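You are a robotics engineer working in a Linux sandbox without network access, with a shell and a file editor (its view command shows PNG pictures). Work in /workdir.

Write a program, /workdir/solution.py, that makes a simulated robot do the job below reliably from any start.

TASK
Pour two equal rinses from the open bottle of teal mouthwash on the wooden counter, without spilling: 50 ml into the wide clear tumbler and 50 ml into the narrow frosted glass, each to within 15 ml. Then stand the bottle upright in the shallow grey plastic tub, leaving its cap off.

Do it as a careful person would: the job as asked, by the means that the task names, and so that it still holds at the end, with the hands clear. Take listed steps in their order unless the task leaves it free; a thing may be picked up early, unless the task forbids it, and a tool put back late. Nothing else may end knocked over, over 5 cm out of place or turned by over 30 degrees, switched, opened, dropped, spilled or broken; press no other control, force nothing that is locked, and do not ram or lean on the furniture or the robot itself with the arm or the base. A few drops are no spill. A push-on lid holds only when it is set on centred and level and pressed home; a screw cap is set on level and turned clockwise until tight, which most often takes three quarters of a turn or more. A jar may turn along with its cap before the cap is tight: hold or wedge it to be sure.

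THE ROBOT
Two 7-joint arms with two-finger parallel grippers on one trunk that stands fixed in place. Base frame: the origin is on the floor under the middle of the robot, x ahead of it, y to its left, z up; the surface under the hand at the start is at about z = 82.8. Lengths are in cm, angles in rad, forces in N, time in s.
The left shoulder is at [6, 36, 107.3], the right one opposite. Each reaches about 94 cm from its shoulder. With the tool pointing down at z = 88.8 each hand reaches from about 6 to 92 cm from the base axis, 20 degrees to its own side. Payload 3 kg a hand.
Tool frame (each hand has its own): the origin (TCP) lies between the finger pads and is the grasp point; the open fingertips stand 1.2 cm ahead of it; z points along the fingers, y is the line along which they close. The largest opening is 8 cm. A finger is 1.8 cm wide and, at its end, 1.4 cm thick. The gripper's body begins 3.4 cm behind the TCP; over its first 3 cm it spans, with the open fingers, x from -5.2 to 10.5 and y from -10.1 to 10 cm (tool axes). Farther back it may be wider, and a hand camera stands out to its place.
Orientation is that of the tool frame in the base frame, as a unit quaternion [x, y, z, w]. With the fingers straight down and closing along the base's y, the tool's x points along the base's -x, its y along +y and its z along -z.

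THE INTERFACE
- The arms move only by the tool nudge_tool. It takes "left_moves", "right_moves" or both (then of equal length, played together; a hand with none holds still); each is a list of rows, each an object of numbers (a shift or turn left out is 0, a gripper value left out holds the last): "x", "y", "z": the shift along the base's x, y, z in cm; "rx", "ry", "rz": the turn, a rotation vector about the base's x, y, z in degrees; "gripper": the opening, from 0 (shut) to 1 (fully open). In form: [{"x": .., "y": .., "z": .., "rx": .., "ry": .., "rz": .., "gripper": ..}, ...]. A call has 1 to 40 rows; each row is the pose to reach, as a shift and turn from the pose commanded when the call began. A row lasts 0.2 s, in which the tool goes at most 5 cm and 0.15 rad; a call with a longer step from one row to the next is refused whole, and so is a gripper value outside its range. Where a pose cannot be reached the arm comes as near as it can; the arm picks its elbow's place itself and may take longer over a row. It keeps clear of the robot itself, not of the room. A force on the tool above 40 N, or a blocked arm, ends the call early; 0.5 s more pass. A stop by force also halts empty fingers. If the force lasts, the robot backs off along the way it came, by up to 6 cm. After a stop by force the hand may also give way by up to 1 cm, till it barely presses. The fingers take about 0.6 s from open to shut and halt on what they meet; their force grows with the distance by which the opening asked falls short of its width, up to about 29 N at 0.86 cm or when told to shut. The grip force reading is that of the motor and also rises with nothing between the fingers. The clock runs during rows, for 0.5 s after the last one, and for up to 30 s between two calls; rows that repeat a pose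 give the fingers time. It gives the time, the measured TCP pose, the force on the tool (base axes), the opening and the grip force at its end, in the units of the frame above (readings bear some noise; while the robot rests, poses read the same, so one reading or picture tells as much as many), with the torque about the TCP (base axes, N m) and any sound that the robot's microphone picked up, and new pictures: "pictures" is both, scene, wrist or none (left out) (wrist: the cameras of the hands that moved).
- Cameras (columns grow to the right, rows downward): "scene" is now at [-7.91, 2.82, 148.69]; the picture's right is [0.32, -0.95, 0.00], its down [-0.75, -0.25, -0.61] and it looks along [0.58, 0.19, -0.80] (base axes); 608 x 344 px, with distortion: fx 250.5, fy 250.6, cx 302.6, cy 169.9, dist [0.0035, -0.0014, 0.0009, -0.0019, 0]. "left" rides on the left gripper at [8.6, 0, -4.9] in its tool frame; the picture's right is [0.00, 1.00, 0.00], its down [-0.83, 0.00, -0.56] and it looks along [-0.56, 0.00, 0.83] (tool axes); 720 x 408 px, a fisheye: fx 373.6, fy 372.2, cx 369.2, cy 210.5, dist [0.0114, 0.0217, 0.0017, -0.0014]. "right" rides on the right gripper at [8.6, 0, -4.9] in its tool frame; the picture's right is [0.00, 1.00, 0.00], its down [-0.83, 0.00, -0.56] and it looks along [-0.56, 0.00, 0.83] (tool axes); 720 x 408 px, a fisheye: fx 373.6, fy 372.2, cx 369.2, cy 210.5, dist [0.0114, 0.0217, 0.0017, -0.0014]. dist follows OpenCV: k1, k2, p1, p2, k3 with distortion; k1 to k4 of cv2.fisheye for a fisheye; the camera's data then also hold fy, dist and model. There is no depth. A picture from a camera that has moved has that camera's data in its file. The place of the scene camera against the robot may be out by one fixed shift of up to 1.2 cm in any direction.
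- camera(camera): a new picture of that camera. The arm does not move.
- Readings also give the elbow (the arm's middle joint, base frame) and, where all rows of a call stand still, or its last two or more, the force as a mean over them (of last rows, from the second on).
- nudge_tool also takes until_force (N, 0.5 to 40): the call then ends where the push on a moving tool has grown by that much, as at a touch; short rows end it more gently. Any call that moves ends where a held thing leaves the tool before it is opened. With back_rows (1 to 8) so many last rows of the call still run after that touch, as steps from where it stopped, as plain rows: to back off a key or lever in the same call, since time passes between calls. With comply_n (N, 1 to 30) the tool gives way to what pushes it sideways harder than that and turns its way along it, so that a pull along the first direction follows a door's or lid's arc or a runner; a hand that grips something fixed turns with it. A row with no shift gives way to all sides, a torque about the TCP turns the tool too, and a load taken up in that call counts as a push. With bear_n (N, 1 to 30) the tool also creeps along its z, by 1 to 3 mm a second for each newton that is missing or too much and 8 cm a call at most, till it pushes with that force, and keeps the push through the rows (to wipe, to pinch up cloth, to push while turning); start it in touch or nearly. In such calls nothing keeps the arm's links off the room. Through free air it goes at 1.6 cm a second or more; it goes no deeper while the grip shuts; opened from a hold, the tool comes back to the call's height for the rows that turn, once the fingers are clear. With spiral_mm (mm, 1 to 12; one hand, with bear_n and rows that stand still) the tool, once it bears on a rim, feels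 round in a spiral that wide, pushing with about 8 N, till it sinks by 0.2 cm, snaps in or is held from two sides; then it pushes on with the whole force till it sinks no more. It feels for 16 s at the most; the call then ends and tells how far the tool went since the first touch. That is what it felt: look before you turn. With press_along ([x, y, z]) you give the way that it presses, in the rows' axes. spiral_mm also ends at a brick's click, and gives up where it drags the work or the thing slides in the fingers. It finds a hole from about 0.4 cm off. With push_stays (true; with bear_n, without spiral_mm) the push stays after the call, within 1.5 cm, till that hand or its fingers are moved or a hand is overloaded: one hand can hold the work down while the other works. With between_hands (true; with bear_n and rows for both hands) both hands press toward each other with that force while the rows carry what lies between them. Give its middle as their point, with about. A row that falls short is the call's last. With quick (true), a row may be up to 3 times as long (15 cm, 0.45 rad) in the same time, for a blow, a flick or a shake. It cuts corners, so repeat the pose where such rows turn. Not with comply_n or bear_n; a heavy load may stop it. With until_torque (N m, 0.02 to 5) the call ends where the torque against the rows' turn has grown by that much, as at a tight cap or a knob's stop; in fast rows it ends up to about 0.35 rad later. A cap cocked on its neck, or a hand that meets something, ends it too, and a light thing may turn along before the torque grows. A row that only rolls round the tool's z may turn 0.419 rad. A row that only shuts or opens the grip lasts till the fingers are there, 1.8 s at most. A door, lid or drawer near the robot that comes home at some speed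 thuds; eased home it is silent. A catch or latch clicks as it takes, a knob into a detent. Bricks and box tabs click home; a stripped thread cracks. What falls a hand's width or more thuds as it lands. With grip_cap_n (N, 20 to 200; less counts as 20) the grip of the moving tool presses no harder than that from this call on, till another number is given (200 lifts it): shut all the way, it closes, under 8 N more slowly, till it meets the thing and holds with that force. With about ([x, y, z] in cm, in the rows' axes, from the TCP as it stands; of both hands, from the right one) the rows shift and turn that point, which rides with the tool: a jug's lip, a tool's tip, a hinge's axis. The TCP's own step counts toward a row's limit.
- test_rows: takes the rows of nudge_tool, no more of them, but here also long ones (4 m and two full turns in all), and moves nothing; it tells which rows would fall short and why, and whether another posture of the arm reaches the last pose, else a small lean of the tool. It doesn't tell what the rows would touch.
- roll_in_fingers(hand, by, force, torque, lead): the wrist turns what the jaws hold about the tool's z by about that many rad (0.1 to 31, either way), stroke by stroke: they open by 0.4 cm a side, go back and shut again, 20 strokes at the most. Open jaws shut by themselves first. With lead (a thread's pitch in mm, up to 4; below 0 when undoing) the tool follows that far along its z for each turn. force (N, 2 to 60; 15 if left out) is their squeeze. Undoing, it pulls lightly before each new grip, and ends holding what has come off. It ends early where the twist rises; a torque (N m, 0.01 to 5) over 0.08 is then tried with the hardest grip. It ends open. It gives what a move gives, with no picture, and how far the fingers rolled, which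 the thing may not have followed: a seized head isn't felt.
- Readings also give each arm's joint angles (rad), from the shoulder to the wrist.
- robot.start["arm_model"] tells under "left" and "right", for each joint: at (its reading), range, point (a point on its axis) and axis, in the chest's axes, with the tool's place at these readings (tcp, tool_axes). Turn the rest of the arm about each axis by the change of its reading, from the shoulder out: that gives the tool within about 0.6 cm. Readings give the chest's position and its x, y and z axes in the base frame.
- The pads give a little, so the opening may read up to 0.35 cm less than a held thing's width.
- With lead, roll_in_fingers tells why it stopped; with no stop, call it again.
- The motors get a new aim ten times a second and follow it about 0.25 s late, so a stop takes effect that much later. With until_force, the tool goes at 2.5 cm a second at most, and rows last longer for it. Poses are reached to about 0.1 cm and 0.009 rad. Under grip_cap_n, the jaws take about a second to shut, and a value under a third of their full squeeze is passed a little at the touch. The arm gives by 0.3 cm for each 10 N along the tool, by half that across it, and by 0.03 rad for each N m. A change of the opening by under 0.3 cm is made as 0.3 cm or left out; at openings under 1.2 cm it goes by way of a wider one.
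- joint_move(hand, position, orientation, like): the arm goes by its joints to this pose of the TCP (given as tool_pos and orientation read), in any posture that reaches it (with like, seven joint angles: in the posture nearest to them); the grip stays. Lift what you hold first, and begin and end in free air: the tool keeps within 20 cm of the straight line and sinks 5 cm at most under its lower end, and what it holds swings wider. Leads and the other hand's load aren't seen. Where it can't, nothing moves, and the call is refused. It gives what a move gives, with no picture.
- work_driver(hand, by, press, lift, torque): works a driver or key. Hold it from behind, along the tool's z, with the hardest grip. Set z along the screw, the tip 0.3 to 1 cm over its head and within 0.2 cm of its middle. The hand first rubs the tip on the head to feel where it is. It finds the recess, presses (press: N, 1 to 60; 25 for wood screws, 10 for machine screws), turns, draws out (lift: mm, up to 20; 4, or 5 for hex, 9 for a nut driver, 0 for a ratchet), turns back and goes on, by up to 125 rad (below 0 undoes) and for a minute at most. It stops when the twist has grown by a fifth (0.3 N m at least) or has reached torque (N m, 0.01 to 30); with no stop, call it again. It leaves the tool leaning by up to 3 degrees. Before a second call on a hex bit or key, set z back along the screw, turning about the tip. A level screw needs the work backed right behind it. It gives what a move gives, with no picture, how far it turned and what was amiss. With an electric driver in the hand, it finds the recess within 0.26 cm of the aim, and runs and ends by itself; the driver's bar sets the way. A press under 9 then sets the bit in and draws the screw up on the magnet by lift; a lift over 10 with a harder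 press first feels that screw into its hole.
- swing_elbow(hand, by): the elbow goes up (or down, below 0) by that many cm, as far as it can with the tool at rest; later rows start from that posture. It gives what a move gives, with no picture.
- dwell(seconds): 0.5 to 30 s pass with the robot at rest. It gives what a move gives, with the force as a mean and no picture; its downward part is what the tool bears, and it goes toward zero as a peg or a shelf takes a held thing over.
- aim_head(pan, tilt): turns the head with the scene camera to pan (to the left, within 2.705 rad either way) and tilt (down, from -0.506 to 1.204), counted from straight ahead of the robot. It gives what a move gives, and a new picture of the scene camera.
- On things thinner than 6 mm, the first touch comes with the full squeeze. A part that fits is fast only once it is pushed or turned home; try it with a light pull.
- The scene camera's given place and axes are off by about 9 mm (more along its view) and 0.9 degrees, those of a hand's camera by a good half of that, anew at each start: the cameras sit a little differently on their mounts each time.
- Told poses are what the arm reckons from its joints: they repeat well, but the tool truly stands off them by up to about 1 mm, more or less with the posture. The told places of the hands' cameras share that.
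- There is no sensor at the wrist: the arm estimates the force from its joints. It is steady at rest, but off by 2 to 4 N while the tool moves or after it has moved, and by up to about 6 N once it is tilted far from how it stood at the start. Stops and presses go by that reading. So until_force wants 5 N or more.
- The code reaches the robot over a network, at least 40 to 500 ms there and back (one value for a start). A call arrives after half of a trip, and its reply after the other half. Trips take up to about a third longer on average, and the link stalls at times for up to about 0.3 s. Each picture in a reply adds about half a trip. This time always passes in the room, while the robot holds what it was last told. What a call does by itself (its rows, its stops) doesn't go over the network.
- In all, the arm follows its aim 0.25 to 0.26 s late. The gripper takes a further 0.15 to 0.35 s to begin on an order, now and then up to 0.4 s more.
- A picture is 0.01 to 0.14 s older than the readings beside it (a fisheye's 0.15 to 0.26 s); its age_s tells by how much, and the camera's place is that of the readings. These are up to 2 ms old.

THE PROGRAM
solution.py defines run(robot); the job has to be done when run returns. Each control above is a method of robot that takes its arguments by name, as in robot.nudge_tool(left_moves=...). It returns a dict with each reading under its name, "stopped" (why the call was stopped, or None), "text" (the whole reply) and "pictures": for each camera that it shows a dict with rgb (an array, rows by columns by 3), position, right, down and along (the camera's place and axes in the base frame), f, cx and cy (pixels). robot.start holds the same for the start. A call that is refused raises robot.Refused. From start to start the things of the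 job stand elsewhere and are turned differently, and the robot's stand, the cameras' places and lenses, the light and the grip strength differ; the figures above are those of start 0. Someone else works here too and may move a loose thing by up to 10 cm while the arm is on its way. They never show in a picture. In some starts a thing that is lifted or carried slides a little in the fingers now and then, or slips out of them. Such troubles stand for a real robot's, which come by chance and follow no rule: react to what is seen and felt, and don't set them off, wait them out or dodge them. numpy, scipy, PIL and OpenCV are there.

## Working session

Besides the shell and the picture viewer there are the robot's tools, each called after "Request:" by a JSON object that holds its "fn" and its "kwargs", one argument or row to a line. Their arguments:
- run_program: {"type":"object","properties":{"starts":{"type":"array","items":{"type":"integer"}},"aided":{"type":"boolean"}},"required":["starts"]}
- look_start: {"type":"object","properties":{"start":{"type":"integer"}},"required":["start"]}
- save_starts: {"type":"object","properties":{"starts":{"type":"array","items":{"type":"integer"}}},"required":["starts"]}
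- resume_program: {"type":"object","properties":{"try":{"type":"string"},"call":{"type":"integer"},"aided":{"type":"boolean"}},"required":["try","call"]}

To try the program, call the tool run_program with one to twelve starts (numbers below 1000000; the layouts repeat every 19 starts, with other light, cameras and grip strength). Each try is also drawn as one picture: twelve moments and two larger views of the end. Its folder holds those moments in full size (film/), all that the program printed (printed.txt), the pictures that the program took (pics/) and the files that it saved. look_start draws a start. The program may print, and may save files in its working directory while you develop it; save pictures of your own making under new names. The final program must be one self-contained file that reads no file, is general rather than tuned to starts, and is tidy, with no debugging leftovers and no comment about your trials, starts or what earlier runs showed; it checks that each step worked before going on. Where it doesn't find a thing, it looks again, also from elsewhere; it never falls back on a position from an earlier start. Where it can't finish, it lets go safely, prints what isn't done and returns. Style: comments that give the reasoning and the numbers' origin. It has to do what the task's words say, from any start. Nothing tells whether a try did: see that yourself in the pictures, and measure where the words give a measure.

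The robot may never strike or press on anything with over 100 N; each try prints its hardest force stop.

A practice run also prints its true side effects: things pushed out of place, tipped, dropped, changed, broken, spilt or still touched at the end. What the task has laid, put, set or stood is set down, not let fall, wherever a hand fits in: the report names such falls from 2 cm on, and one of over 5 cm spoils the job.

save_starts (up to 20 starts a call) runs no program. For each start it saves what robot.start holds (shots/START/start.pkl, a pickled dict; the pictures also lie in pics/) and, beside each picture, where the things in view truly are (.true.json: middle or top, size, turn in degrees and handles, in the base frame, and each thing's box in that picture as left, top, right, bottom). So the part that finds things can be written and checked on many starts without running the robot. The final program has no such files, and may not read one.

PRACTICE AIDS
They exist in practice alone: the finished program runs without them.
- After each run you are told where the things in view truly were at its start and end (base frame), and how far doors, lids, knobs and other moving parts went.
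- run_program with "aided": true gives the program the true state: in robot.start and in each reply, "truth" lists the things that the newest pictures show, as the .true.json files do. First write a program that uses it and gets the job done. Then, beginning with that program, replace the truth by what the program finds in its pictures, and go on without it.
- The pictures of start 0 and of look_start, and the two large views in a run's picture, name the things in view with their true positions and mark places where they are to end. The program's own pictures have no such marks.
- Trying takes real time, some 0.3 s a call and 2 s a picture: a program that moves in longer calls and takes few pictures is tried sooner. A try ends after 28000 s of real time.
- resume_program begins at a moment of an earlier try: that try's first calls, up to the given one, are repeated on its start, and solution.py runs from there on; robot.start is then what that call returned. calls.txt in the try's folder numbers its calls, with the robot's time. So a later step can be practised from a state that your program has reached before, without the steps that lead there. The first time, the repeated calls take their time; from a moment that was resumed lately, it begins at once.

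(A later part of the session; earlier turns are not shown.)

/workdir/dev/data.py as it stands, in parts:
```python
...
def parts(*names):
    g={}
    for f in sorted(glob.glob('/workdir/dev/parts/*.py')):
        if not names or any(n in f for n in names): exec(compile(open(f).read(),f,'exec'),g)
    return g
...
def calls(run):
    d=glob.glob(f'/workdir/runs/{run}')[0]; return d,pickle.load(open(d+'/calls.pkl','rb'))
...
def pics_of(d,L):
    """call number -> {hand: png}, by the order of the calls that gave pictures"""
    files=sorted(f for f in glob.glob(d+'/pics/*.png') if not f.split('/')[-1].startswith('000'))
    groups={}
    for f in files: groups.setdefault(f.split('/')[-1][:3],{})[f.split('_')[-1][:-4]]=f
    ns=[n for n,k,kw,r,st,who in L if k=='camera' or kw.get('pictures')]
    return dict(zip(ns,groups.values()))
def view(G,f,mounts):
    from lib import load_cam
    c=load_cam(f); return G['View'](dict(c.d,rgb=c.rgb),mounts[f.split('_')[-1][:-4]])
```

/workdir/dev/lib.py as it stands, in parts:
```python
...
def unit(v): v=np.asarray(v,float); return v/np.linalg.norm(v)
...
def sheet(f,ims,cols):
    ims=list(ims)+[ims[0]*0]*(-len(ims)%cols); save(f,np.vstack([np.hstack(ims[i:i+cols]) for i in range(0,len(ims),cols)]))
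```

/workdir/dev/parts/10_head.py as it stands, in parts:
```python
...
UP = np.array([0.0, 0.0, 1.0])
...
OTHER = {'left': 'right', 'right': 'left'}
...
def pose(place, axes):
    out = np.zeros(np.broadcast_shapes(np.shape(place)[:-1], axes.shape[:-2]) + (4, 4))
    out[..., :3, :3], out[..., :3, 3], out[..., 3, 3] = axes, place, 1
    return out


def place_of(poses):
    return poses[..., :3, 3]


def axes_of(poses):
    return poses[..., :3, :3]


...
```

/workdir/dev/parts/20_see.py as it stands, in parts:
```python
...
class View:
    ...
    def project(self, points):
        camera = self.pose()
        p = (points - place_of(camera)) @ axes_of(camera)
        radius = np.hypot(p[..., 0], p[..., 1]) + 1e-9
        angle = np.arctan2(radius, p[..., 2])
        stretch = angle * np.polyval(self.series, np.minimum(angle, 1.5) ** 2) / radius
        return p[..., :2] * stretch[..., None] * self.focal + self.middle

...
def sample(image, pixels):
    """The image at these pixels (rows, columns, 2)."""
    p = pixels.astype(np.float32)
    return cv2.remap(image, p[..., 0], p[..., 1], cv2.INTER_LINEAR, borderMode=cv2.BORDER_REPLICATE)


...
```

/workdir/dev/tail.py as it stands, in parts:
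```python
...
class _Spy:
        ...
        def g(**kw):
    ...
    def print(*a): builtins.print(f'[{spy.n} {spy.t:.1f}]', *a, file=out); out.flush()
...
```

```bash
cd /workdir; cat dev/lib.py | sed -n 1,200p | grep -n "def \|class "; cat dev/t27.py; cat dev/t29.py; cat dev/doses.py; cat dev/t30.py
```

```text
3:def unit(v): v=np.asarray(v,float); return v/np.linalg.norm(v)
4:def rotm(v): return Rot.from_rotvec(np.asarray(v,float)).as_matrix()
5:def rotv(R): return Rot.from_matrix(R).as_rotvec()
6:def tool_R(az,pitch,cam_up=True):
13:class Kin:
14:    def __init__(s,start,hand):
19:    def fk(s,q):
26:    def ik(s,p,R,q0,n=60,margin=0.05):
37:class Cam:
38:    def __init__(s,d,rgb=None):
42:    def proj(s,P):
51:    def ray(s,uv):
61:    def at_z(s,uv,z):
63:def load_cam(png):
65:def truth(s):
70:def start(s): return pickle.load(open(f'/workdir/shots/{s}/start.pkl','rb'))
71:class Bot:
72:    def __init__(s,robot):
75:    def meas(s,h): return np.array(s.last[h+'_tool_pos']),Rot.from_quat(s.last[h+'_orientation']).as_matrix()
76:    def q(s,h): return np.array(s.last[h+'_joint angles'])
77:    def sync(s,h): s.cmd[h]=s.meas(h)
78:    def path(s,h,poses,grip=None,pictures=None,**kw):
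94:    def go(s,h,p=None,R=None,step=3,turn=0.12,hold=0,**kw):
98:    def pic(s,c):
100:def ortho(cam,o,u,v,ur,vr,ppc=40,grid=True):
112:def save(f,im): cv2.imwrite(f,np.ascontiguousarray(im[...,::-1]))
113:def look_R(cam_pos,target):
117:def turn_path(p0,az0,pi0,p1,az1,pi1,up=True,step=3,turn=6.):
120:def plot(x,ys,title='',size=(300,200),ylim=None):
126:def sheet(f,ims,cols):
# inspection close-ups with rings at 35/50/65 ml: t27.py RUNPREFIX starts...
from t23 import *
def depth(name,v):
    f,r,g=HOLLOWS[name]; d=np.arange(0,8,.01); return np.interp(v,np.pi*(r+g*d/2)**2*d,d)
def shot(run,name,n,ppc=36):
    d,L=calls(run); P=pics_of(d,L); st=L[n-1][4]; h=list(P[n])[0]; v=view(G,P[n][h],st['mounts'])
    t=tr(L[n-1][3],name); p=np.r_[t['centre'][:2],TOP] if t else st['things'][name][0]
    cam=place_of(v.pose()); away=unit((p-cam)*[1,1,0]); side=np.cross(away,UP); w=4.3; top=4.5 if name=='tumbler' else 7
    U,W=np.meshgrid(np.arange(-w,w,1/ppc),np.arange(top,top-(6 if name=='tumbler' else 8),-1/ppc))
    im=cv2.remap(v.rgb.astype(np.uint8),*np.moveaxis(v.project(p+U[...,None]*side+W[...,None]*UP).astype(np.float32),-1,0),cv2.INTER_CUBIC)
    im=(255*(im/255.)**.7).astype(np.uint8); f,r,g=HOLLOWS[name]
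    for ml,c,az in((0,(255,0,0),180),(35,(255,255,0),0),(50,(255,0,255),0),(65,(255,255,0),0)):
        dd=depth(name,ml); Q=p+heading(azimuth_of(away)+az+np.r_[-60:-15:5,20:61:5])*(r+g*dd)+(f+dd)*UP; k=((p-cam)@away)/((Q-cam)@away); X=cam+(Q-cam)*k[:,None]-p
        for a,b in zip(X@side,X[:,2]): im[int((top-b)*ppc),int((a+w)*ppc)-1:int((a+w)*ppc)+2]=c
    cv2.putText(im,f'{run[4:]} {st["poured"][name]:.0f}',(2,14),0,.5,(0,0,255)); return im
if __name__=='__main__':
    ims=[]
    for s in sys.argv[2:]:
        run=f'{sys.argv[1]}_start{s}'; got={}
        for l in open(f'/workdir/runs/{run}/log.txt'):
            if 'inspect' in l: got[l.split()[3]]=int(l[1:].split()[0])
        ims.append(np.vstack([shot(run,k,got[k]) if k in got else np.zeros((216 if k=='tumbler' else 288,310,3),np.uint8) for k in RINSES]))
    sheet('/tmp/m.png',ims,6)
# reference volumes from inspection close-ups -> ref.pkl ; t29.py PREFIX starts
from t23 import *
import os
ref=pickle.load(open('ref.pkl','rb')) if os.path.exists('ref.pkl') else {}
ims=[]
for s in sys.argv[2:]:
    run=f'{sys.argv[1]}_start{s}'; d,L=calls(run); P=pics_of(d,L); line=f'{s:>3} '
    for name in RINSES:
        ns=[int(l[1:].split()[0]) for l in open(d+'/log.txt') if 'inspect '+name in l]
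        if not ns: continue
        n=ns[0]; st=L[n-1][4]; v=view(G,P[n][list(P[n])[0]],st['mounts']); t=tr(L[n-1][3],name); p=np.r_[t['centre'][:2],TOP] if t else st['things'][name][0]
        f,r,g=HOLLOWS[name]; Z=np.arange(-.4,6.5,.01); arc=heading(azimuth_of(p-place_of(v.pose()))+np.arange(-40,41,2.))
        px=v.project(p+Z[:,None,None]*UP-np.multiply.outer(r+g*(Z-f),arc)); near=np.median(sample(v.rgb,px),1)
        gr=ndimage.gaussian_filter1d(near,3,axis=0,order=1); pk=lambda g,a,b:Z[np.argmax(np.where((Z>a)&(Z<b),g,-9e9))]
        if name=='tumbler':
            top=pk(gr[:,0],1.9,3.4); lo=pk(-(gr[:,0]-gr[:,2]),.8,1.5)
        else:
            top=pk(gr[:,0]*2-gr[:,2],3.4,6); lo=pk(-(gr[:,0]-gr[:,2]),.3,1.2)
        dd=top-lo; vol=np.pi*(r+g*dd/2)**2*dd; ref[run,name]=vol; line+=f'{name} {lo:.2f}-{top:.2f} {vol:.0f} (gauge {st["poured"][name]:.0f})  '
        im=sample(v.rgb,px)[::-2].astype(np.uint8); im=np.repeat(im,2,1)
        for z in(lo,top): im[int((6.5-z)/.02),:12]=(255,0,0)
        ims.append(im)
    print(line)
pickle.dump(ref,open('ref.pkl','wb')); sheet('/tmp/m.png',ims,22)
from data import *
from lib import *
G=parts(); globals().update(G)
def sessions(run):
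    d,L=calls(run); P=pics_of(d,L); out=[]; cur=None
    for n,k,kw,r,st,who in L:
        if 'dose' in who and n in P and 'track' not in who:
            h=OTHER[st['hold']['hand']]; name=st['todo'][0]
            if k=='camera' and cur is None: cur=dict(name=name,place=st['things'][name][0],held=st['poured'][name],ns=[n],files=[P[n][h]],mounts=st['mounts'],run=run,own=[])
            else:
                cur['ns'].append(n); cur['files'].append(P[n][h])
                if k=='camera': out.append(cur); cur=None
    return out
def views(s): return [view(G,f,s['mounts']) for f in s['files']]
def crop(v0,p,img,ppc=20):
    cam=place_of(v0.pose()); away=unit((p-cam)*[1,1,0]); side=np.cross(away,UP); dirn=unit(p+4*UP-cam); up=np.cross(side,dirn)
    U,W=np.meshgrid(np.arange(-4.5,4.5,1/ppc),np.arange(6,-5,-1/ppc)); return sample(img,v0.project(p+3*UP+U[...,None]*side+W[...,None]*up))
if __name__=='__main__':
    ims=[]
    for a in sys.argv[1:]:
        run,i,ks=a.split(':'); s=sessions(run)[int(i)]; V=views(s); v0=V[0]
        for k in map(int,ks.split(',')):
            v=V[k]; D=v.tones-v0.tones; f=lambda x:np.repeat(np.clip(128+400*crop(v0,s['place'],x),0,255).astype(np.uint8)[...,None],3,2)
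            im=np.vstack([crop(v0,s['place'],v.rgb).astype(np.uint8),f((D[...,1]+D[...,2])/2-D[...,0]),f(-D[...,0]*.3)])
            cv2.putText(im,f'{run[9:]}:{i}:{k}',(2,14),0,.5,(255,255,0)); ims.append(im)
    sheet('/tmp/m.png',ims,11)
from doses import *
ref=pickle.load(open('ref.pkl','rb')); own='own' in sys.argv
for d in sorted(glob.glob('/workdir/runs/'+sys.argv[1])):
    run=d.split('/')[-1]; S=sessions(run); g=None; last_r=0
    for i,s in enumerate(S):
        V=views(s)
        if i==0 or S[i-1]['name']!=s['name'] or norm(place_of(V[0].told)-cam)>.5: g=Gauge(s['name'],s['place'],V[0],s['held']); line=f"{run[9:]:>2} {s['name'][0]} "
        else:
            line='      '
            if own: g=Gauge(s['name'],s['place'],V[0],last_r)
        cam=place_of(V[0].told); R=[g.read(v) for v in V[1:]]; last_r=R[-1]
        last=i+1==len(S) or S[i+1]['name']!=s['name']
        print(line+' '.join(f'{r:.0f}' for r in R[-12:]),f"TRUE {ref.get((run,s['name']),-1):.0f}" if last else '')
```

```bash
cd /workdir/dev; cat > t45.py <<'EOF'
# watcher pictures of a pour, cropped wide around the glass: t45.py RUN lo hi
from data import *
from lib import *
G=parts(); globals().update(G)
run,lo,hi=sys.argv[1],int(sys.argv[2]),int(sys.argv[3]); ppc=int(sys.argv[4]) if len(sys.argv)>4 else 13
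d,L=calls(run); P=pics_of(d,L); ims=[]
for n,k,kw,r,st,who in L:
    if lo<=n<=hi and n in P and st['hold']:
        h=OTHER[st['hold']['hand']]
        if h not in P[n]: continue
        v=view(G,P[n][h],st['mounts']); p=st['things'][st['todo'][0]][0]
        cam=place_of(v.pose()); away=unit((p-cam)*[1,1,0]); side=np.cross(away,UP); dirn=unit(p+6*UP-cam); up=np.cross(side,dirn)
        U,W=np.meshgrid(np.arange(-8,8,1/ppc),np.arange(11,-10,-1/ppc)); im=sample(v.rgb,v.project(p+6*UP+U[...,None]*side+W[...,None]*up)).astype(np.uint8)
        cv2.putText(im,f'{n}',(2,14),0,.5,(255,255,0)); ims.append(im)
sheet('/tmp/m.png',ims,int(sys.argv[5]) if len(sys.argv)>5 else 8)
EOF
python t45.py 012_start31 117 136; cat ../runs/012_start31/printed.txt | tail -20
```

```text
todo [] {'tumbler': 54, 'glass': 51} filled 195 t 292.1
```

View /tmp/m.png

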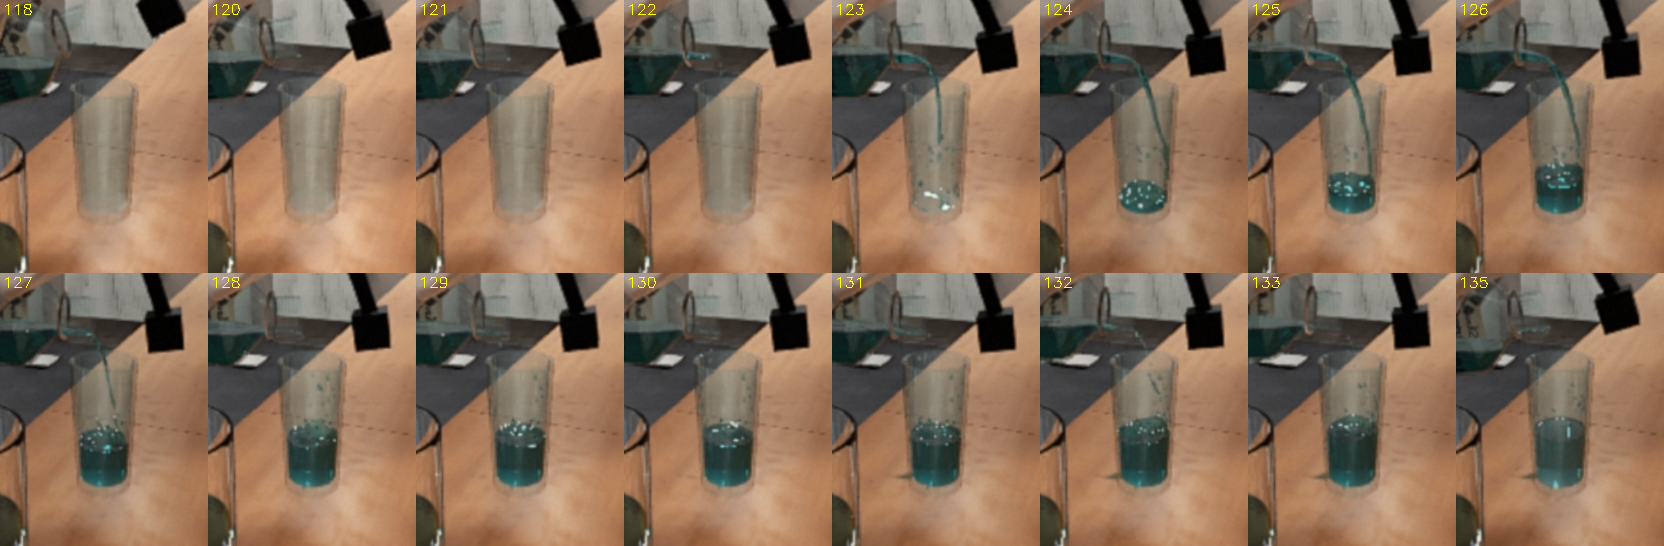

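```bash
cd /workdir/dev; grep -n "glass tilt\|holds" ../runs/012_start35/log.txt; lo=$(grep "glass tilt" ../runs/012_start35/log.txt | head -1 | sed 's/\[\([0-9]*\) .*/\1/'); python t45.py 012_start35 $lo $((lo+18))
```

```text
25:[74 123.7] The tumbler holds 50 ml.
29:[88 145.8] glass tilt 79.3 (onset 82.3) level 0.0 flow 0.0 slid 0.18
30:[89 146.9] glass tilt 84.3 (onset 82.3) level 0.0 flow 0.0 slid 0.15
31:[90 148.0] glass tilt 86.5 (onset 82.3) level 0.0 flow 0.0 slid 0.13
32:[91 149.1] glass tilt 88.6 (onset 82.3) level 0.0 flow 0.0 slid 0.09
33:[92 150.2] glass tilt 88.7 (onset 82.3) level 6.3 flow 2.9 slid 0.11
34:[93 151.2] glass tilt 90.6 (onset 82.3) level 16.4 flow 7.8 slid 0.13
35:[94 152.3] glass tilt 90.9 (onset 82.3) level 25.8 flow 9.3 slid 0.20
36:[95 153.4] glass tilt 91.5 (onset 82.3) level 35.8 flow 8.8 slid 0.21
37:[96 154.4] glass tilt 90.8 (onset 82.3) level 39.7 flow 6.6 slid 0.19
38:[97 155.5] glass tilt 91.0 (onset 82.3) level 44.7 flow 4.3 slid 0.19
39:[98 156.6] glass tilt 91.1 (onset 82.3) level 44.7 flow 2.3 slid 0.15
40:[99 157.7] glass tilt 91.1 (onset 82.3) level 45.0 flow 0.1 slid 0.18
41:[100 158.8] glass tilt 91.9 (onset 82.3) level 45.8 flow 0.5 slid 0.17
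42:[101 159.9] glass tilt 92.4 (onset 82.3) level 49.5 flow 2.1 slid 0.16
43:[103 161.7] The glass holds 50 ml.
```

View /tmp/m.png

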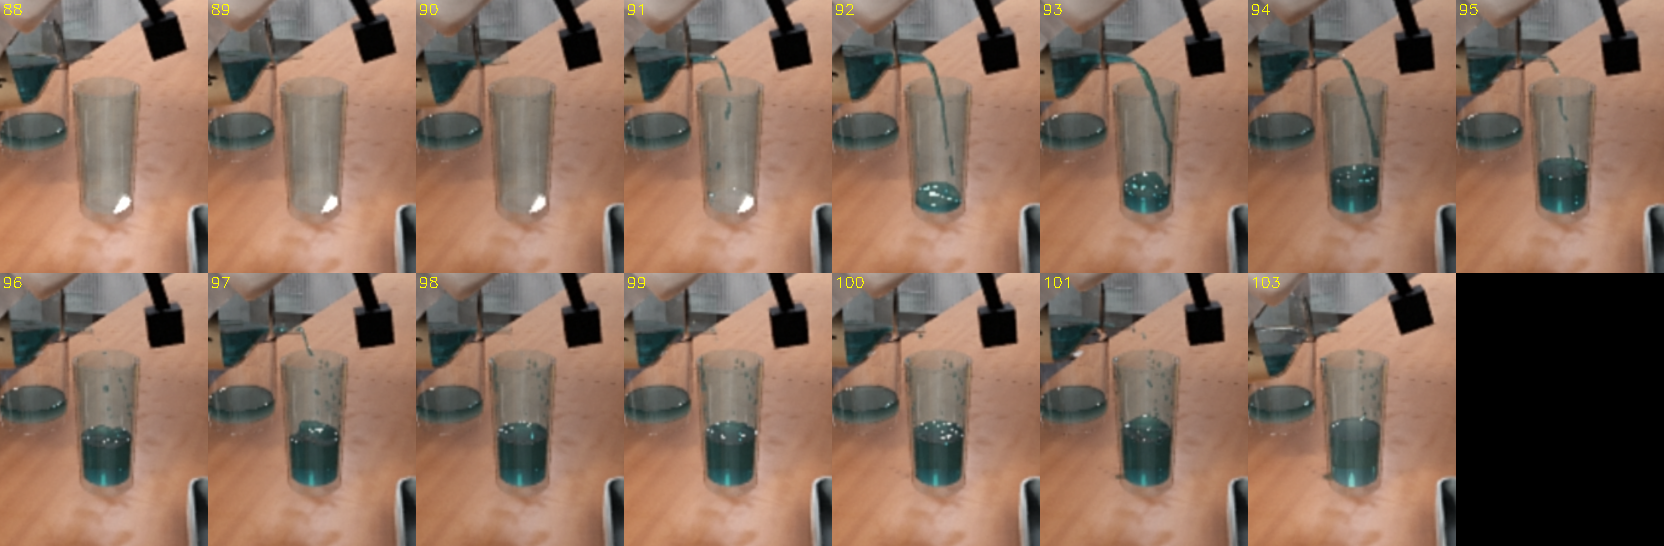

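```bash
cd /workdir/dev; cat > t46.py <<'EOF'
import glob,re,numpy as np,pickle
out=[]
for d in sorted(glob.glob('/workdir/runs/012_*')):
    cur=[]
    for l in open(d+'/log.txt'):
        m=re.match(r'\[(\d+) ([\d.]+)\] (\w+) tilt ([\d.]+) \(onset ([\d.]+)\) level ([\d.]+)',l)
        if m: cur.append((float(m[2]),float(m[4]),float(m[5]),float(m[6]))); name=m[3]
        m=re.match(r'\[(\d+) ([\d.]+)\] The (\w+) holds (\d+)',l)
        if m and cur:
            a=np.array(cur); out.append((d[-2:],name,a,float(m[4]))); cur=[]
            print(d[-2:],name[0],f'dt {np.diff(a[:,0]).mean() if len(a)>1 else 0:.2f}',' '.join(f'{t-o:.1f}/{v:.0f}' for _,t,o,v in a),'->',m[4])
pickle.dump(out,open('/tmp/doses.pkl','wb'))
EOF
python t46.py
```

```text
14 t dt 1.08 -3.0/0 -0.9/0 1.2/0 3.3/0 4.5/0 6.4/17 9.6/28 8.4/34 8.3/41 8.1/43 8.2/43 8.8/43 9.8/46 10.6/48 -> 51
14 g dt 1.08 -3.0/0 -1.2/0 0.7/0 2.8/0 4.9/6 6.9/12 8.3/22 9.6/36 8.5/43 -> 44
21 t dt 1.70 -3.0/0 -0.9/0 1.1/0 3.0/20 4.1/22 5.6/33 6.4/43 -> 48
21 g dt 1.93 -3.0/0 -5.2/0 -2.8/0 -0.9/0 0.7/0 3.4/12 5.2/23 6.2/38 6.3/44 -> 44
23 t dt 1.01 -3.0/0 -0.7/0 -0.8/0 1.4/0 2.8/0 5.3/17 6.3/22 5.7/32 6.1/37 6.6/43 5.9/43 5.9/43 6.8/43 7.3/47 7.8/50 -> 53
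23 g dt 0.98 -3.0/0 0.3/0 1.8/0 3.6/0 5.6/12 7.4/21 7.5/32 6.8/37 6.4/40 6.5/41 8.0/45 7.7/48 -> 47
31 t dt 1.11 -3.0/0 -0.5/0 0.9/0 2.9/0 5.3/14 7.0/21 7.7/34 7.3/40 7.1/43 6.2/43 6.5/45 7.8/46 6.0/46 6.5/46 7.4/46 8.4/46 9.1/47 9.8/50 -> 54
31 g dt 1.12 -3.0/0 -1.1/0 0.8/0 3.0/0 4.4/7 9.0/18 9.6/28 9.1/37 8.1/42 6.6/43 7.9/43 8.6/45 9.0/47 9.2/51 -> 51
32 t dt 1.39 -3.0/0 -0.2/0 1.3/0 2.2/0 5.3/17 6.3/27 6.6/35 6.9/38 6.8/41 8.1/43 7.9/48 -> 51
32 g dt 1.24 -3.0/0 -1.9/0 -0.1/0 3.6/6 5.7/15 6.7/21 6.6/34 8.5/41 7.8/46 -> 45
34 t dt 1.17 -3.0/0 -1.3/0 3.3/0 5.6/0 7.9/13 8.0/24 6.5/30 7.2/36 7.2/46 -> 43
34 g dt 1.13 -3.0/0 -0.8/0 0.9/0 2.9/0 5.7/8 7.6/17 8.7/30 9.4/39 7.4/43 7.0/44 7.7/44 8.1/44 9.5/50 -> 52
35 t dt 1.10 -3.0/0 -0.7/0 2.1/0 3.8/0 8.1/18 6.1/20 6.2/25 7.8/30 8.3/39 9.0/46 -> 50
35 g dt 1.08 -3.0/0 2.0/0 4.2/0 6.3/0 6.4/6 8.3/16 8.6/26 9.2/36 8.5/40 8.7/45 8.8/45 8.8/45 9.6/46 10.1/50 -> 50
36 t dt 1.70 -3.0/0 -1.2/0 1.1/0 3.1/0 5.1/16 6.7/28 6.8/39 6.5/42 7.1/43 7.7/46 8.4/51 -> 55
36 g dt 1.81 -3.0/0 -1.5/0 0.5/0 2.9/8 6.3/15 8.4/23 9.0/38 8.9/45 -> 46
37 t dt 1.23 -3.0/0 -0.8/0 1.3/0 3.3/0 4.8/12 7.5/25 7.2/30 7.9/38 8.1/41 8.1/45 8.2/48 -> 48
37 g dt 1.21 -3.0/0 0.0/0 1.7/0 4.2/0 6.1/8 7.8/17 9.5/28 9.2/38 8.5/42 8.2/44 8.4/45 9.3/46 10.0/50 -> 49
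40 t dt 1.66 -3.0/0 -0.8/0 1.0/0 2.8/0 5.2/18 7.1/30 7.0/38 6.7/43 7.0/46 7.4/50 -> 48
40 g dt 1.91 -3.0/0 -0.3/0 1.6/0 3.4/11 5.3/22 6.9/31 7.5/40 7.9/43 8.0/47 8.1/51 -> 48
41 t dt 1.71 -3.0/0 -1.6/0 -0.5/0 2.5/0 4.0/14 6.1/20 7.7/34 8.3/48 -> 50
41 g dt 1.76 -3.0/0 -1.0/0 1.2/0 3.5/8 6.1/13 3.8/28 -> 37
41 g dt 1.72 -3.0/37 -1.9/37 -0.4/37 1.1/37 1.9/37 3.4/45 3.5/51 -> 55
48 t dt 1.15 -3.0/0 -1.3/0 0.6/0 3.2/0 4.5/0 3.3/0 9.3/16 10.5/31 9.3/38 8.4/41 9.5/42 10.1/43 10.7/46 11.3/50 -> 53
48 g dt 1.11 -3.0/0 -0.6/0 1.0/0 3.1/0 5.1/4 7.2/10 8.6/19 7.6/31 7.7/40 9.5/46 -> 43
```

```bash
cd /workdir/dev; cat > t47.py <<'EOF'
# fit flow model to the glass doses
from data import *
import re
from scipy import optimize
G=parts(); globals().update(G)
S=[]
for d in sorted(glob.glob('/workdir/runs/012_*')):
    _,L=calls(d.split('/')[-1]); cur=[]
    for l in open(d+'/log.txt'):
        m=re.match(r'\[(\d+) ([\d.]+)\] (\w+) tilt ([\d.]+) \(onset ([\d.]+)\) level ([\d.]+)',l)
        if m:
            n=int(m[1]); st=L[n-1][4]; r=L[n-1][3]; h=st['hold']['hand']
            R=Rotation.from_quat(r[h+'_orientation']).as_matrix()
            if not cur: g0=st['hold']['grip']
            b=R@axes_of(g0).T; cur.append((r['time_s'],np.degrees(np.arccos(b[2,2]))-float(m[5]),float(m[6]),L[n-1][2][h+'_moves'])); name=m[3]
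        m=re.match(r'\[(\d+) ([\d.]+)\] The (\w+) holds (\d+)',l)
        if m and cur:
            a=np.array(cur); cur=[]
            if a[0,2]==0: S.append((d[-2:],name,a,float(m[4])))
pickle.dump(S,open('/tmp/S.pkl','wb'))
def sim(a,k,p,delay,on,pd=7.):
    # tilt moves during rows, which end 0.5 s before the reading, +0.25 lag
    kt=np.column_stack([a[:,0]-.25-.2*a[:,3],a[:,0]-.25]).ravel(); kv=np.column_stack([np.r_[a[0,1]-9,a[:-1,1]],a[:,1]]).ravel()
    T=np.arange(a[0,0]-1,a[-1,0]+.1,.05); tl=np.interp(T,kt,kv); V=0; out=[]
    for x in tl:
        V+=.05*k*(max(pd*(x-on)-V,0)/10)**p; out.append(V)
    return np.interp(a[:,0]-delay,T,out)
use=[s for s in S if s[0] not in('41','21','31')]
def res(x):
    return np.concatenate([(sim(a,x[0],x[1],x[2],on,x[3])-a[:,2])*((a[:,2]>15)|(nm=='glass')) for (_,nm,a,_),on in zip(use,x[4:])])
x=optimize.least_squares(res,[6,1.2,.5,7]+[2.]*len(use),loss='soft_l1',f_scale=2,diff_step=1e-3).x
print(np.round(x,2),np.std(res(x)))
for (s,nm,a,f),on in zip(use,x[4:]): print(s,nm[0],' '.join(f'{t:.1f}/{v:.0f}({w:.0f})' for t,v,w in zip(a[3:,1],a[3:,2],sim(a,*x[:3],on,x[3])[3:])))
EOF
python t47.py
```

```text
[ 1.75  1.91  0.46  5.89 -1.45 -0.56 -0.53 -2.18 -2.06 -1.92 -1.96 -1.51
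 -1.38 -0.83 -2.22 -1.78 -1.57 -1.05 -2.51 -2.58  0.74  0.37] 1.3397252968026718
14 t 2.8/0(3) 4.7/0(9) 6.7/17(17) 7.8/28(28) 7.3/34(37) 7.2/41(40) 7.1/43(42) 7.1/43(43) 7.6/43(44) 8.8/46(45) 9.5/48(48)
14 g 2.9/0(1) 4.9/6(6) 6.8/12(14) 8.7/22(23) 9.1/36(34) 8.7/43(41)
23 t 3.3/0(2) 5.2/0(7) 7.2/17(15) 8.2/22(25) 8.1/32(33) 8.4/37(37) 8.2/43(40) 8.1/43(42) 8.5/43(44) 9.0/43(45) 10.1/47(47) 10.1/50(50)
23 g 3.1/0(4) 4.7/12(11) 6.7/21(21) 7.1/32(31) 6.8/37(38) 6.2/40(41) 6.9/41(42) 7.4/45(44) 7.7/48(46)
32 t 2.8/0(6) 5.1/17(14) 6.5/27(24) 6.8/35(33) 6.7/38(39) 7.1/41(43) 8.0/43(45) 8.6/48(48)
32 g 2.9/6(5) 4.9/15(12) 7.0/21(22) 8.0/34(33) 8.0/41(42) 7.5/46(46)
34 t 2.9/0(5) 5.1/13(12) 6.6/24(22) 7.1/30(32) 7.1/36(39) 7.6/46(42)
34 g 2.7/0(2) 4.8/8(9) 6.8/17(19) 8.0/30(29) 8.0/39(38) 6.9/43(43) 7.0/44(44) 7.2/44(45) 8.1/44(45) 8.8/50(47)
35 t 3.1/0(3) 5.4/18(10) 5.9/20(20) 6.5/25(27) 8.2/30(32) 9.1/39(39) 9.1/46(45)
35 g 3.2/0(2) 5.0/6(8) 7.1/16(16) 8.4/26(26) 8.4/36(36) 8.4/40(40) 7.9/45(43) 7.9/45(44) 8.3/45(45) 8.9/46(46) 10.0/50(48)
36 t 3.1/0(7) 5.2/16(16) 6.8/28(28) 6.7/39(38) 6.7/42(42) 6.7/43(45) 7.8/46(46) 8.2/51(50)
36 g 2.8/8(4) 4.9/15(13) 7.0/23(24) 8.2/38(38) 8.2/45(46)
37 t 3.1/0(4) 5.0/12(11) 7.2/25(21) 7.3/30(32) 7.8/38(38) 7.8/41(42) 7.9/45(45) 8.2/48(47)
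37 g 2.9/0(2) 4.8/8(8) 7.0/17(17) 8.2/28(28) 8.3/38(37) 8.1/42(42) 7.7/44(44) 8.2/45(45) 8.8/46(47) 9.6/50(49)
40 t 2.9/0(8) 5.3/18(18) 6.7/30(30) 6.7/38(39) 6.7/43(44) 6.7/46(46) 7.0/50(48)
40 g 3.0/11(8) 5.0/22(21) 6.4/31(30) 7.1/40(40) 7.2/43(45) 7.5/47(48) 7.9/51(51)
48 t 3.0/0(0) 5.0/0(3) 7.1/0(9) 9.2/16(18) 10.5/31(30) 9.7/38(39) 8.8/41(42) 8.8/42(43) 9.4/43(43) 10.5/46(44) 10.7/50(47)
48 g 3.1/0(0) 4.9/4(4) 7.1/10(10) 9.0/19(21) 10.3/31(31) 10.3/40(40) 9.4/46(45)/workdir/dev/t47.py:26: RuntimeWarning: divide by zero encountered in scalar power
  V+=.05*k*(max(pd*(x-on)-V,0)/10)**p; out.append(V)
/workdir/dev/t47.py:30: RuntimeWarning: invalid value encountered in multiply
  return np.concatenate([(sim(a,x[0],x[1],x[2],on,x[3])-a[:,2])*((a[:,2]>15)|(nm=='glass')) for (_,nm,a,_),on in zip(use,x[4:])])
```

```bash
cd /workdir/dev; cat > t48.py <<'EOF'
import numpy as np
rng=np.random.default_rng(0)
def run(name,lead,aim,gain,stop,lo=-2,hi=2,held=0,slides=False):
    trip=rng.uniform(.04,.6); pd=rng.uniform(5.5,7.5); on=rng.normal(-1.3,1.5); k=1.75*rng.uniform(.7,1.5)
    V=held; tilt=-12.; t=0; hist=[(0,V)]; trickle=0; peak=0
    def go(to,dur):
        nonlocal V,tilt,t,trickle,peak
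        n=max(int(dur/.05),1); a=tilt
        for i in range(n):
            tilt=a+(to-a)*(i+1)/n; q=k*(max(pd*(tilt-on)-(V-held),0)/10)**1.9; V+=.05*q; t+=.05; hist.append((t,V)); peak=max(peak,q)
            if V>20+held and .2<q<3: trickle+=.05
    times,levels=[0],[held]; want=-3; bias=rng.normal(0,1.5)
    for _ in range(30):
        go(tilt,.25); go(want,.2*(int(abs(want-tilt)/2.7)+1)); go(tilt,.25)
        v=np.interp(t-.46,*np.array(hist).T); r=v+bias+rng.normal(0,1.5)
        if name=='t' and r<13 or r<4: r=held
        times.append(t); levels.append(max(r,levels[-1]))
        go(tilt,.25+trip*rng.uniform(1.5,2.2)+(rng.random()<.1)*.3)
        flow=np.polyfit(times[-3:],levels[-3:],1)[0]
        if stop(levels[-1],flow,times[-1]-times[-2]): break
        want=tilt+np.clip(gain*(aim-levels[-1]-lead*flow)/7,lo,hi)
    go(tilt,.25); go(tilt-12,.4)
    return V,trickle,peak
old=lambda l,f,dt:l+.8*f*dt>50
for label,a in [('now',(3,57,.5,old)),('lead1.5',(1.5,57,.5,old)),('lead1.5 62',(1.5,62,.5,old)),('lead2 65',(2,65,.5,old)),('lead 2 70 g.4',(2,70,.4,old)),
   ('lead2 65 s',(2,65,.5,lambda l,f,dt:l+f*(.6*dt+.5)>50)),('lead2 70 s',(2,70,.4,lambda l,f,dt:l+f*(.6*dt+.5)>50)),('lead3 75 s',(3,75,.3,lambda l,f,dt:l+f*(.6*dt+.5)>50)),('lead3 70 s',(3,70,.4,lambda l,f,dt:l+f*(.6*dt+.5)>50)),('lead3 70 1dt',(3,70,.4,lambda l,f,dt:l+f*dt>50))]:
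    for held in (0,35):
        R=np.array([run(n,*a,held=held) for n in 'tg'*200]); print(f'{label:15} held {held} V {R[:,0].mean():.1f}+-{R[:,0].std():.1f} [{R[:,0].min():.0f},{R[:,0].max():.0f}] trickle {R[:,1].mean():.1f} max {R[:,1].max():.1f} peak {R[:,2].mean():.1f} max {R[:,2].max():.1f}')
EOF
python t48.py
```

```text
now             held 0 V 48.6+-3.4 [39,60] trickle 2.3 max 10.0 peak 13.2 max 19.4
now             held 35 V 55.1+-2.7 [42,62] trickle 0.3 max 2.7 peak 6.6 max 10.8
lead1.5         held 0 V 52.8+-3.5 [42,62] trickle 0.2 max 2.9 peak 13.5 max 20.9
lead1.5         held 35 V 56.4+-3.0 [50,64] trickle 0.2 max 2.5 peak 6.9 max 13.2
lead1.5 62      held 0 V 55.0+-3.6 [44,63] trickle 0.1 max 1.7 peak 13.4 max 20.3
lead1.5 62      held 35 V 59.3+-3.6 [47,70] trickle 0.1 max 1.2 peak 9.3 max 15.8
lead2 65        held 0 V 54.8+-3.5 [43,64] trickle 0.1 max 1.0 peak 13.6 max 20.8
lead2 65        held 35 V 60.8+-3.7 [50,73] trickle 0.1 max 0.9 peak 10.4 max 17.4
lead 2 70 g.4   held 0 V 54.8+-3.7 [43,65] trickle 0.1 max 1.3 peak 13.4 max 20.2
lead 2 70 g.4   held 35 V 60.5+-3.7 [52,72] trickle 0.1 max 1.4 peak 9.8 max 16.9
lead2 65 s      held 0 V 53.5+-4.3 [40,64] trickle 0.1 max 1.8 peak 13.5 max 20.5
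lead2 65 s      held 35 V 60.4+-4.0 [48,70] trickle 0.1 max 0.8 peak 10.5 max 17.8
lead2 70 s      held 0 V 53.5+-4.1 [41,66] trickle 0.1 max 1.4 peak 13.5 max 21.6
lead2 70 s      held 35 V 59.9+-3.5 [50,69] trickle 0.1 max 0.8 peak 9.9 max 16.1
lead3 75 s      held 0 V 50.7+-3.6 [40,62] trickle 0.2 max 2.9 peak 12.9 max 19.7
lead3 75 s      held 35 V 57.8+-3.4 [46,66] trickle 0.1 max 1.1 peak 8.2 max 13.7
lead3 70 s      held 0 V 50.7+-3.7 [40,60] trickle 0.2 max 2.9 peak 13.4 max 20.1
lead3 70 s      held 35 V 59.4+-3.5 [49,69] trickle 0.1 max 1.1 peak 9.8 max 16.6
lead3 70 1dt    held 0 V 50.6+-3.6 [41,60] trickle 0.2 max 1.7 peak 13.2 max 20.5
lead3 70 1dt    held 35 V 59.0+-3.8 [45,69] trickle 0.1 max 0.9 peak 9.6 max 16.2
```

```bash
cd /workdir/dev; sed -i '/^for label,a in/,$d' t48.py; cat >> t48.py <<'EOF'
for label,lead,f,g,stop in [('now',3,None,.5,old),('1.3 .4 1dt',3,1.3,.4,lambda l,f,dt:l+f*dt>50),('1.35 .4 1dt',3,1.35,.4,lambda l,f,dt:l+f*dt>50),('1.3 .5 1dt',3,1.3,.5,lambda l,f,dt:l+f*dt>50),
    ('2: 1.2 .5 1dt',2,1.2,.5,lambda l,f,dt:l+f*dt>50),('2: 1.15 .5 1dt',2,1.15,.5,lambda l,f,dt:l+f*dt>50),('2: 1.15 .5 1dt49',2,1.15,.5,lambda l,f,dt:l+f*dt>49),('2: 1.2 .4 1dt',2,1.2,.4,lambda l,f,dt:l+f*dt>50)]:
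    for held in (0,20,35,42):
        aim=57 if f is None else held+f*(50-held)
        R=np.array([run(n,lead,aim,g,stop,held=held) for n in 'tg'*200]); print(f'{label:15} held {held} V {R[:,0].mean():.1f}+-{R[:,0].std():.1f} [{R[:,0].min():.0f},{R[:,0].max():.0f}] trickle {R[:,1].mean():.1f} max {R[:,1].max():.1f} peak {R[:,2].mean():.1f} max {R[:,2].max():.1f}')
EOF
python t48.py
```

```text
now             held 0 V 48.6+-3.4 [39,60] trickle 2.3 max 10.0 peak 13.2 max 19.4
now             held 20 V 53.8+-2.7 [47,61] trickle 0.6 max 2.5 peak 11.6 max 18.9
now             held 35 V 55.4+-2.9 [44,65] trickle 0.3 max 2.2 peak 6.7 max 11.6
now             held 42 V 54.4+-3.2 [42,66] trickle 0.0 max 1.7 peak 3.9 max 8.1
1.3 .4 1dt      held 0 V 49.1+-3.4 [39,57] trickle 0.5 max 4.6 peak 13.0 max 20.0
1.3 .4 1dt      held 20 V 52.2+-2.8 [45,61] trickle 0.4 max 2.4 peak 10.9 max 18.2
1.3 .4 1dt      held 35 V 51.7+-2.3 [45,58] trickle 0.0 max 1.3 peak 4.4 max 7.8
1.3 .4 1dt      held 42 V 50.5+-2.8 [42,57] trickle 0.0 max 0.0 peak 1.8 max 3.6
1.35 .4 1dt     held 0 V 49.7+-3.4 [38,59] trickle 0.3 max 3.5 peak 13.4 max 19.9
1.35 .4 1dt     held 20 V 52.9+-2.5 [46,62] trickle 0.4 max 3.2 peak 11.1 max 17.7
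1.35 .4 1dt     held 35 V 52.0+-2.2 [45,58] trickle 0.1 max 1.6 peak 4.6 max 8.4
1.35 .4 1dt     held 42 V 50.8+-3.0 [42,58] trickle 0.0 max 0.0 peak 1.9 max 7.0
1.3 .5 1dt      held 0 V 49.9+-3.7 [38,59] trickle 0.3 max 2.7 peak 13.3 max 19.6
1.3 .5 1dt      held 20 V 54.1+-2.9 [46,63] trickle 0.3 max 2.3 peak 12.0 max 18.7
1.3 .5 1dt      held 35 V 53.2+-2.5 [47,64] trickle 0.1 max 2.3 peak 5.7 max 9.9
1.3 .5 1dt      held 42 V 51.2+-3.0 [42,60] trickle 0.0 max 0.0 peak 2.2 max 7.4
2: 1.2 .5 1dt   held 0 V 50.9+-3.3 [40,61] trickle 0.1 max 1.7 peak 13.4 max 19.9
2: 1.2 .5 1dt   held 20 V 54.3+-2.9 [45,64] trickle 0.2 max 3.6 peak 11.6 max 17.3
2: 1.2 .5 1dt   held 35 V 52.7+-2.6 [45,60] trickle 0.1 max 2.1 peak 5.2 max 10.8
2: 1.2 .5 1dt   held 42 V 51.2+-2.8 [42,60] trickle 0.0 max 0.0 peak 2.1 max 8.5
2: 1.15 .5 1dt  held 0 V 49.8+-3.3 [40,60] trickle 0.3 max 3.2 peak 13.2 max 19.8
2: 1.15 .5 1dt  held 20 V 53.4+-2.8 [45,63] trickle 0.3 max 2.4 peak 11.4 max 18.2
2: 1.15 .5 1dt  held 35 V 52.3+-2.3 [45,59] trickle 0.1 max 2.1 peak 4.8 max 10.5
2: 1.15 .5 1dt  held 42 V 50.7+-2.7 [42,57] trickle 0.0 max 0.0 peak 2.0 max 6.9
2: 1.15 .5 1dt49 held 0 V 49.5+-3.5 [39,58] trickle 0.2 max 3.2 peak 13.2 max 20.4
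2: 1.15 .5 1dt49 held 20 V 53.1+-2.9 [45,61] trickle 0.2 max 2.2 peak 11.6 max 18.6
2: 1.15 .5 1dt49 held 35 V 51.8+-2.7 [35,59] trickle 0.1 max 1.5 peak 4.9 max 8.5
2: 1.15 .5 1dt49 held 42 V 50.0+-3.1 [42,58] trickle 0.0 max 0.0 peak 1.9 max 4.0
2: 1.2 .4 1dt   held 0 V 49.6+-3.3 [40,58] trickle 0.3 max 2.6 peak 13.1 max 20.9
2: 1.2 .4 1dt   held 20 V 52.0+-2.8 [45,61] trickle 0.5 max 3.9 peak 10.4 max 18.2
2: 1.2 .4 1dt   held 35 V 51.4+-2.3 [44,59] trickle 0.0 max 2.2 peak 4.1 max 7.1
2: 1.2 .4 1dt   held 42 V 50.6+-2.6 [42,56] trickle 0.0 max 0.0 peak 1.6 max 5.2
```

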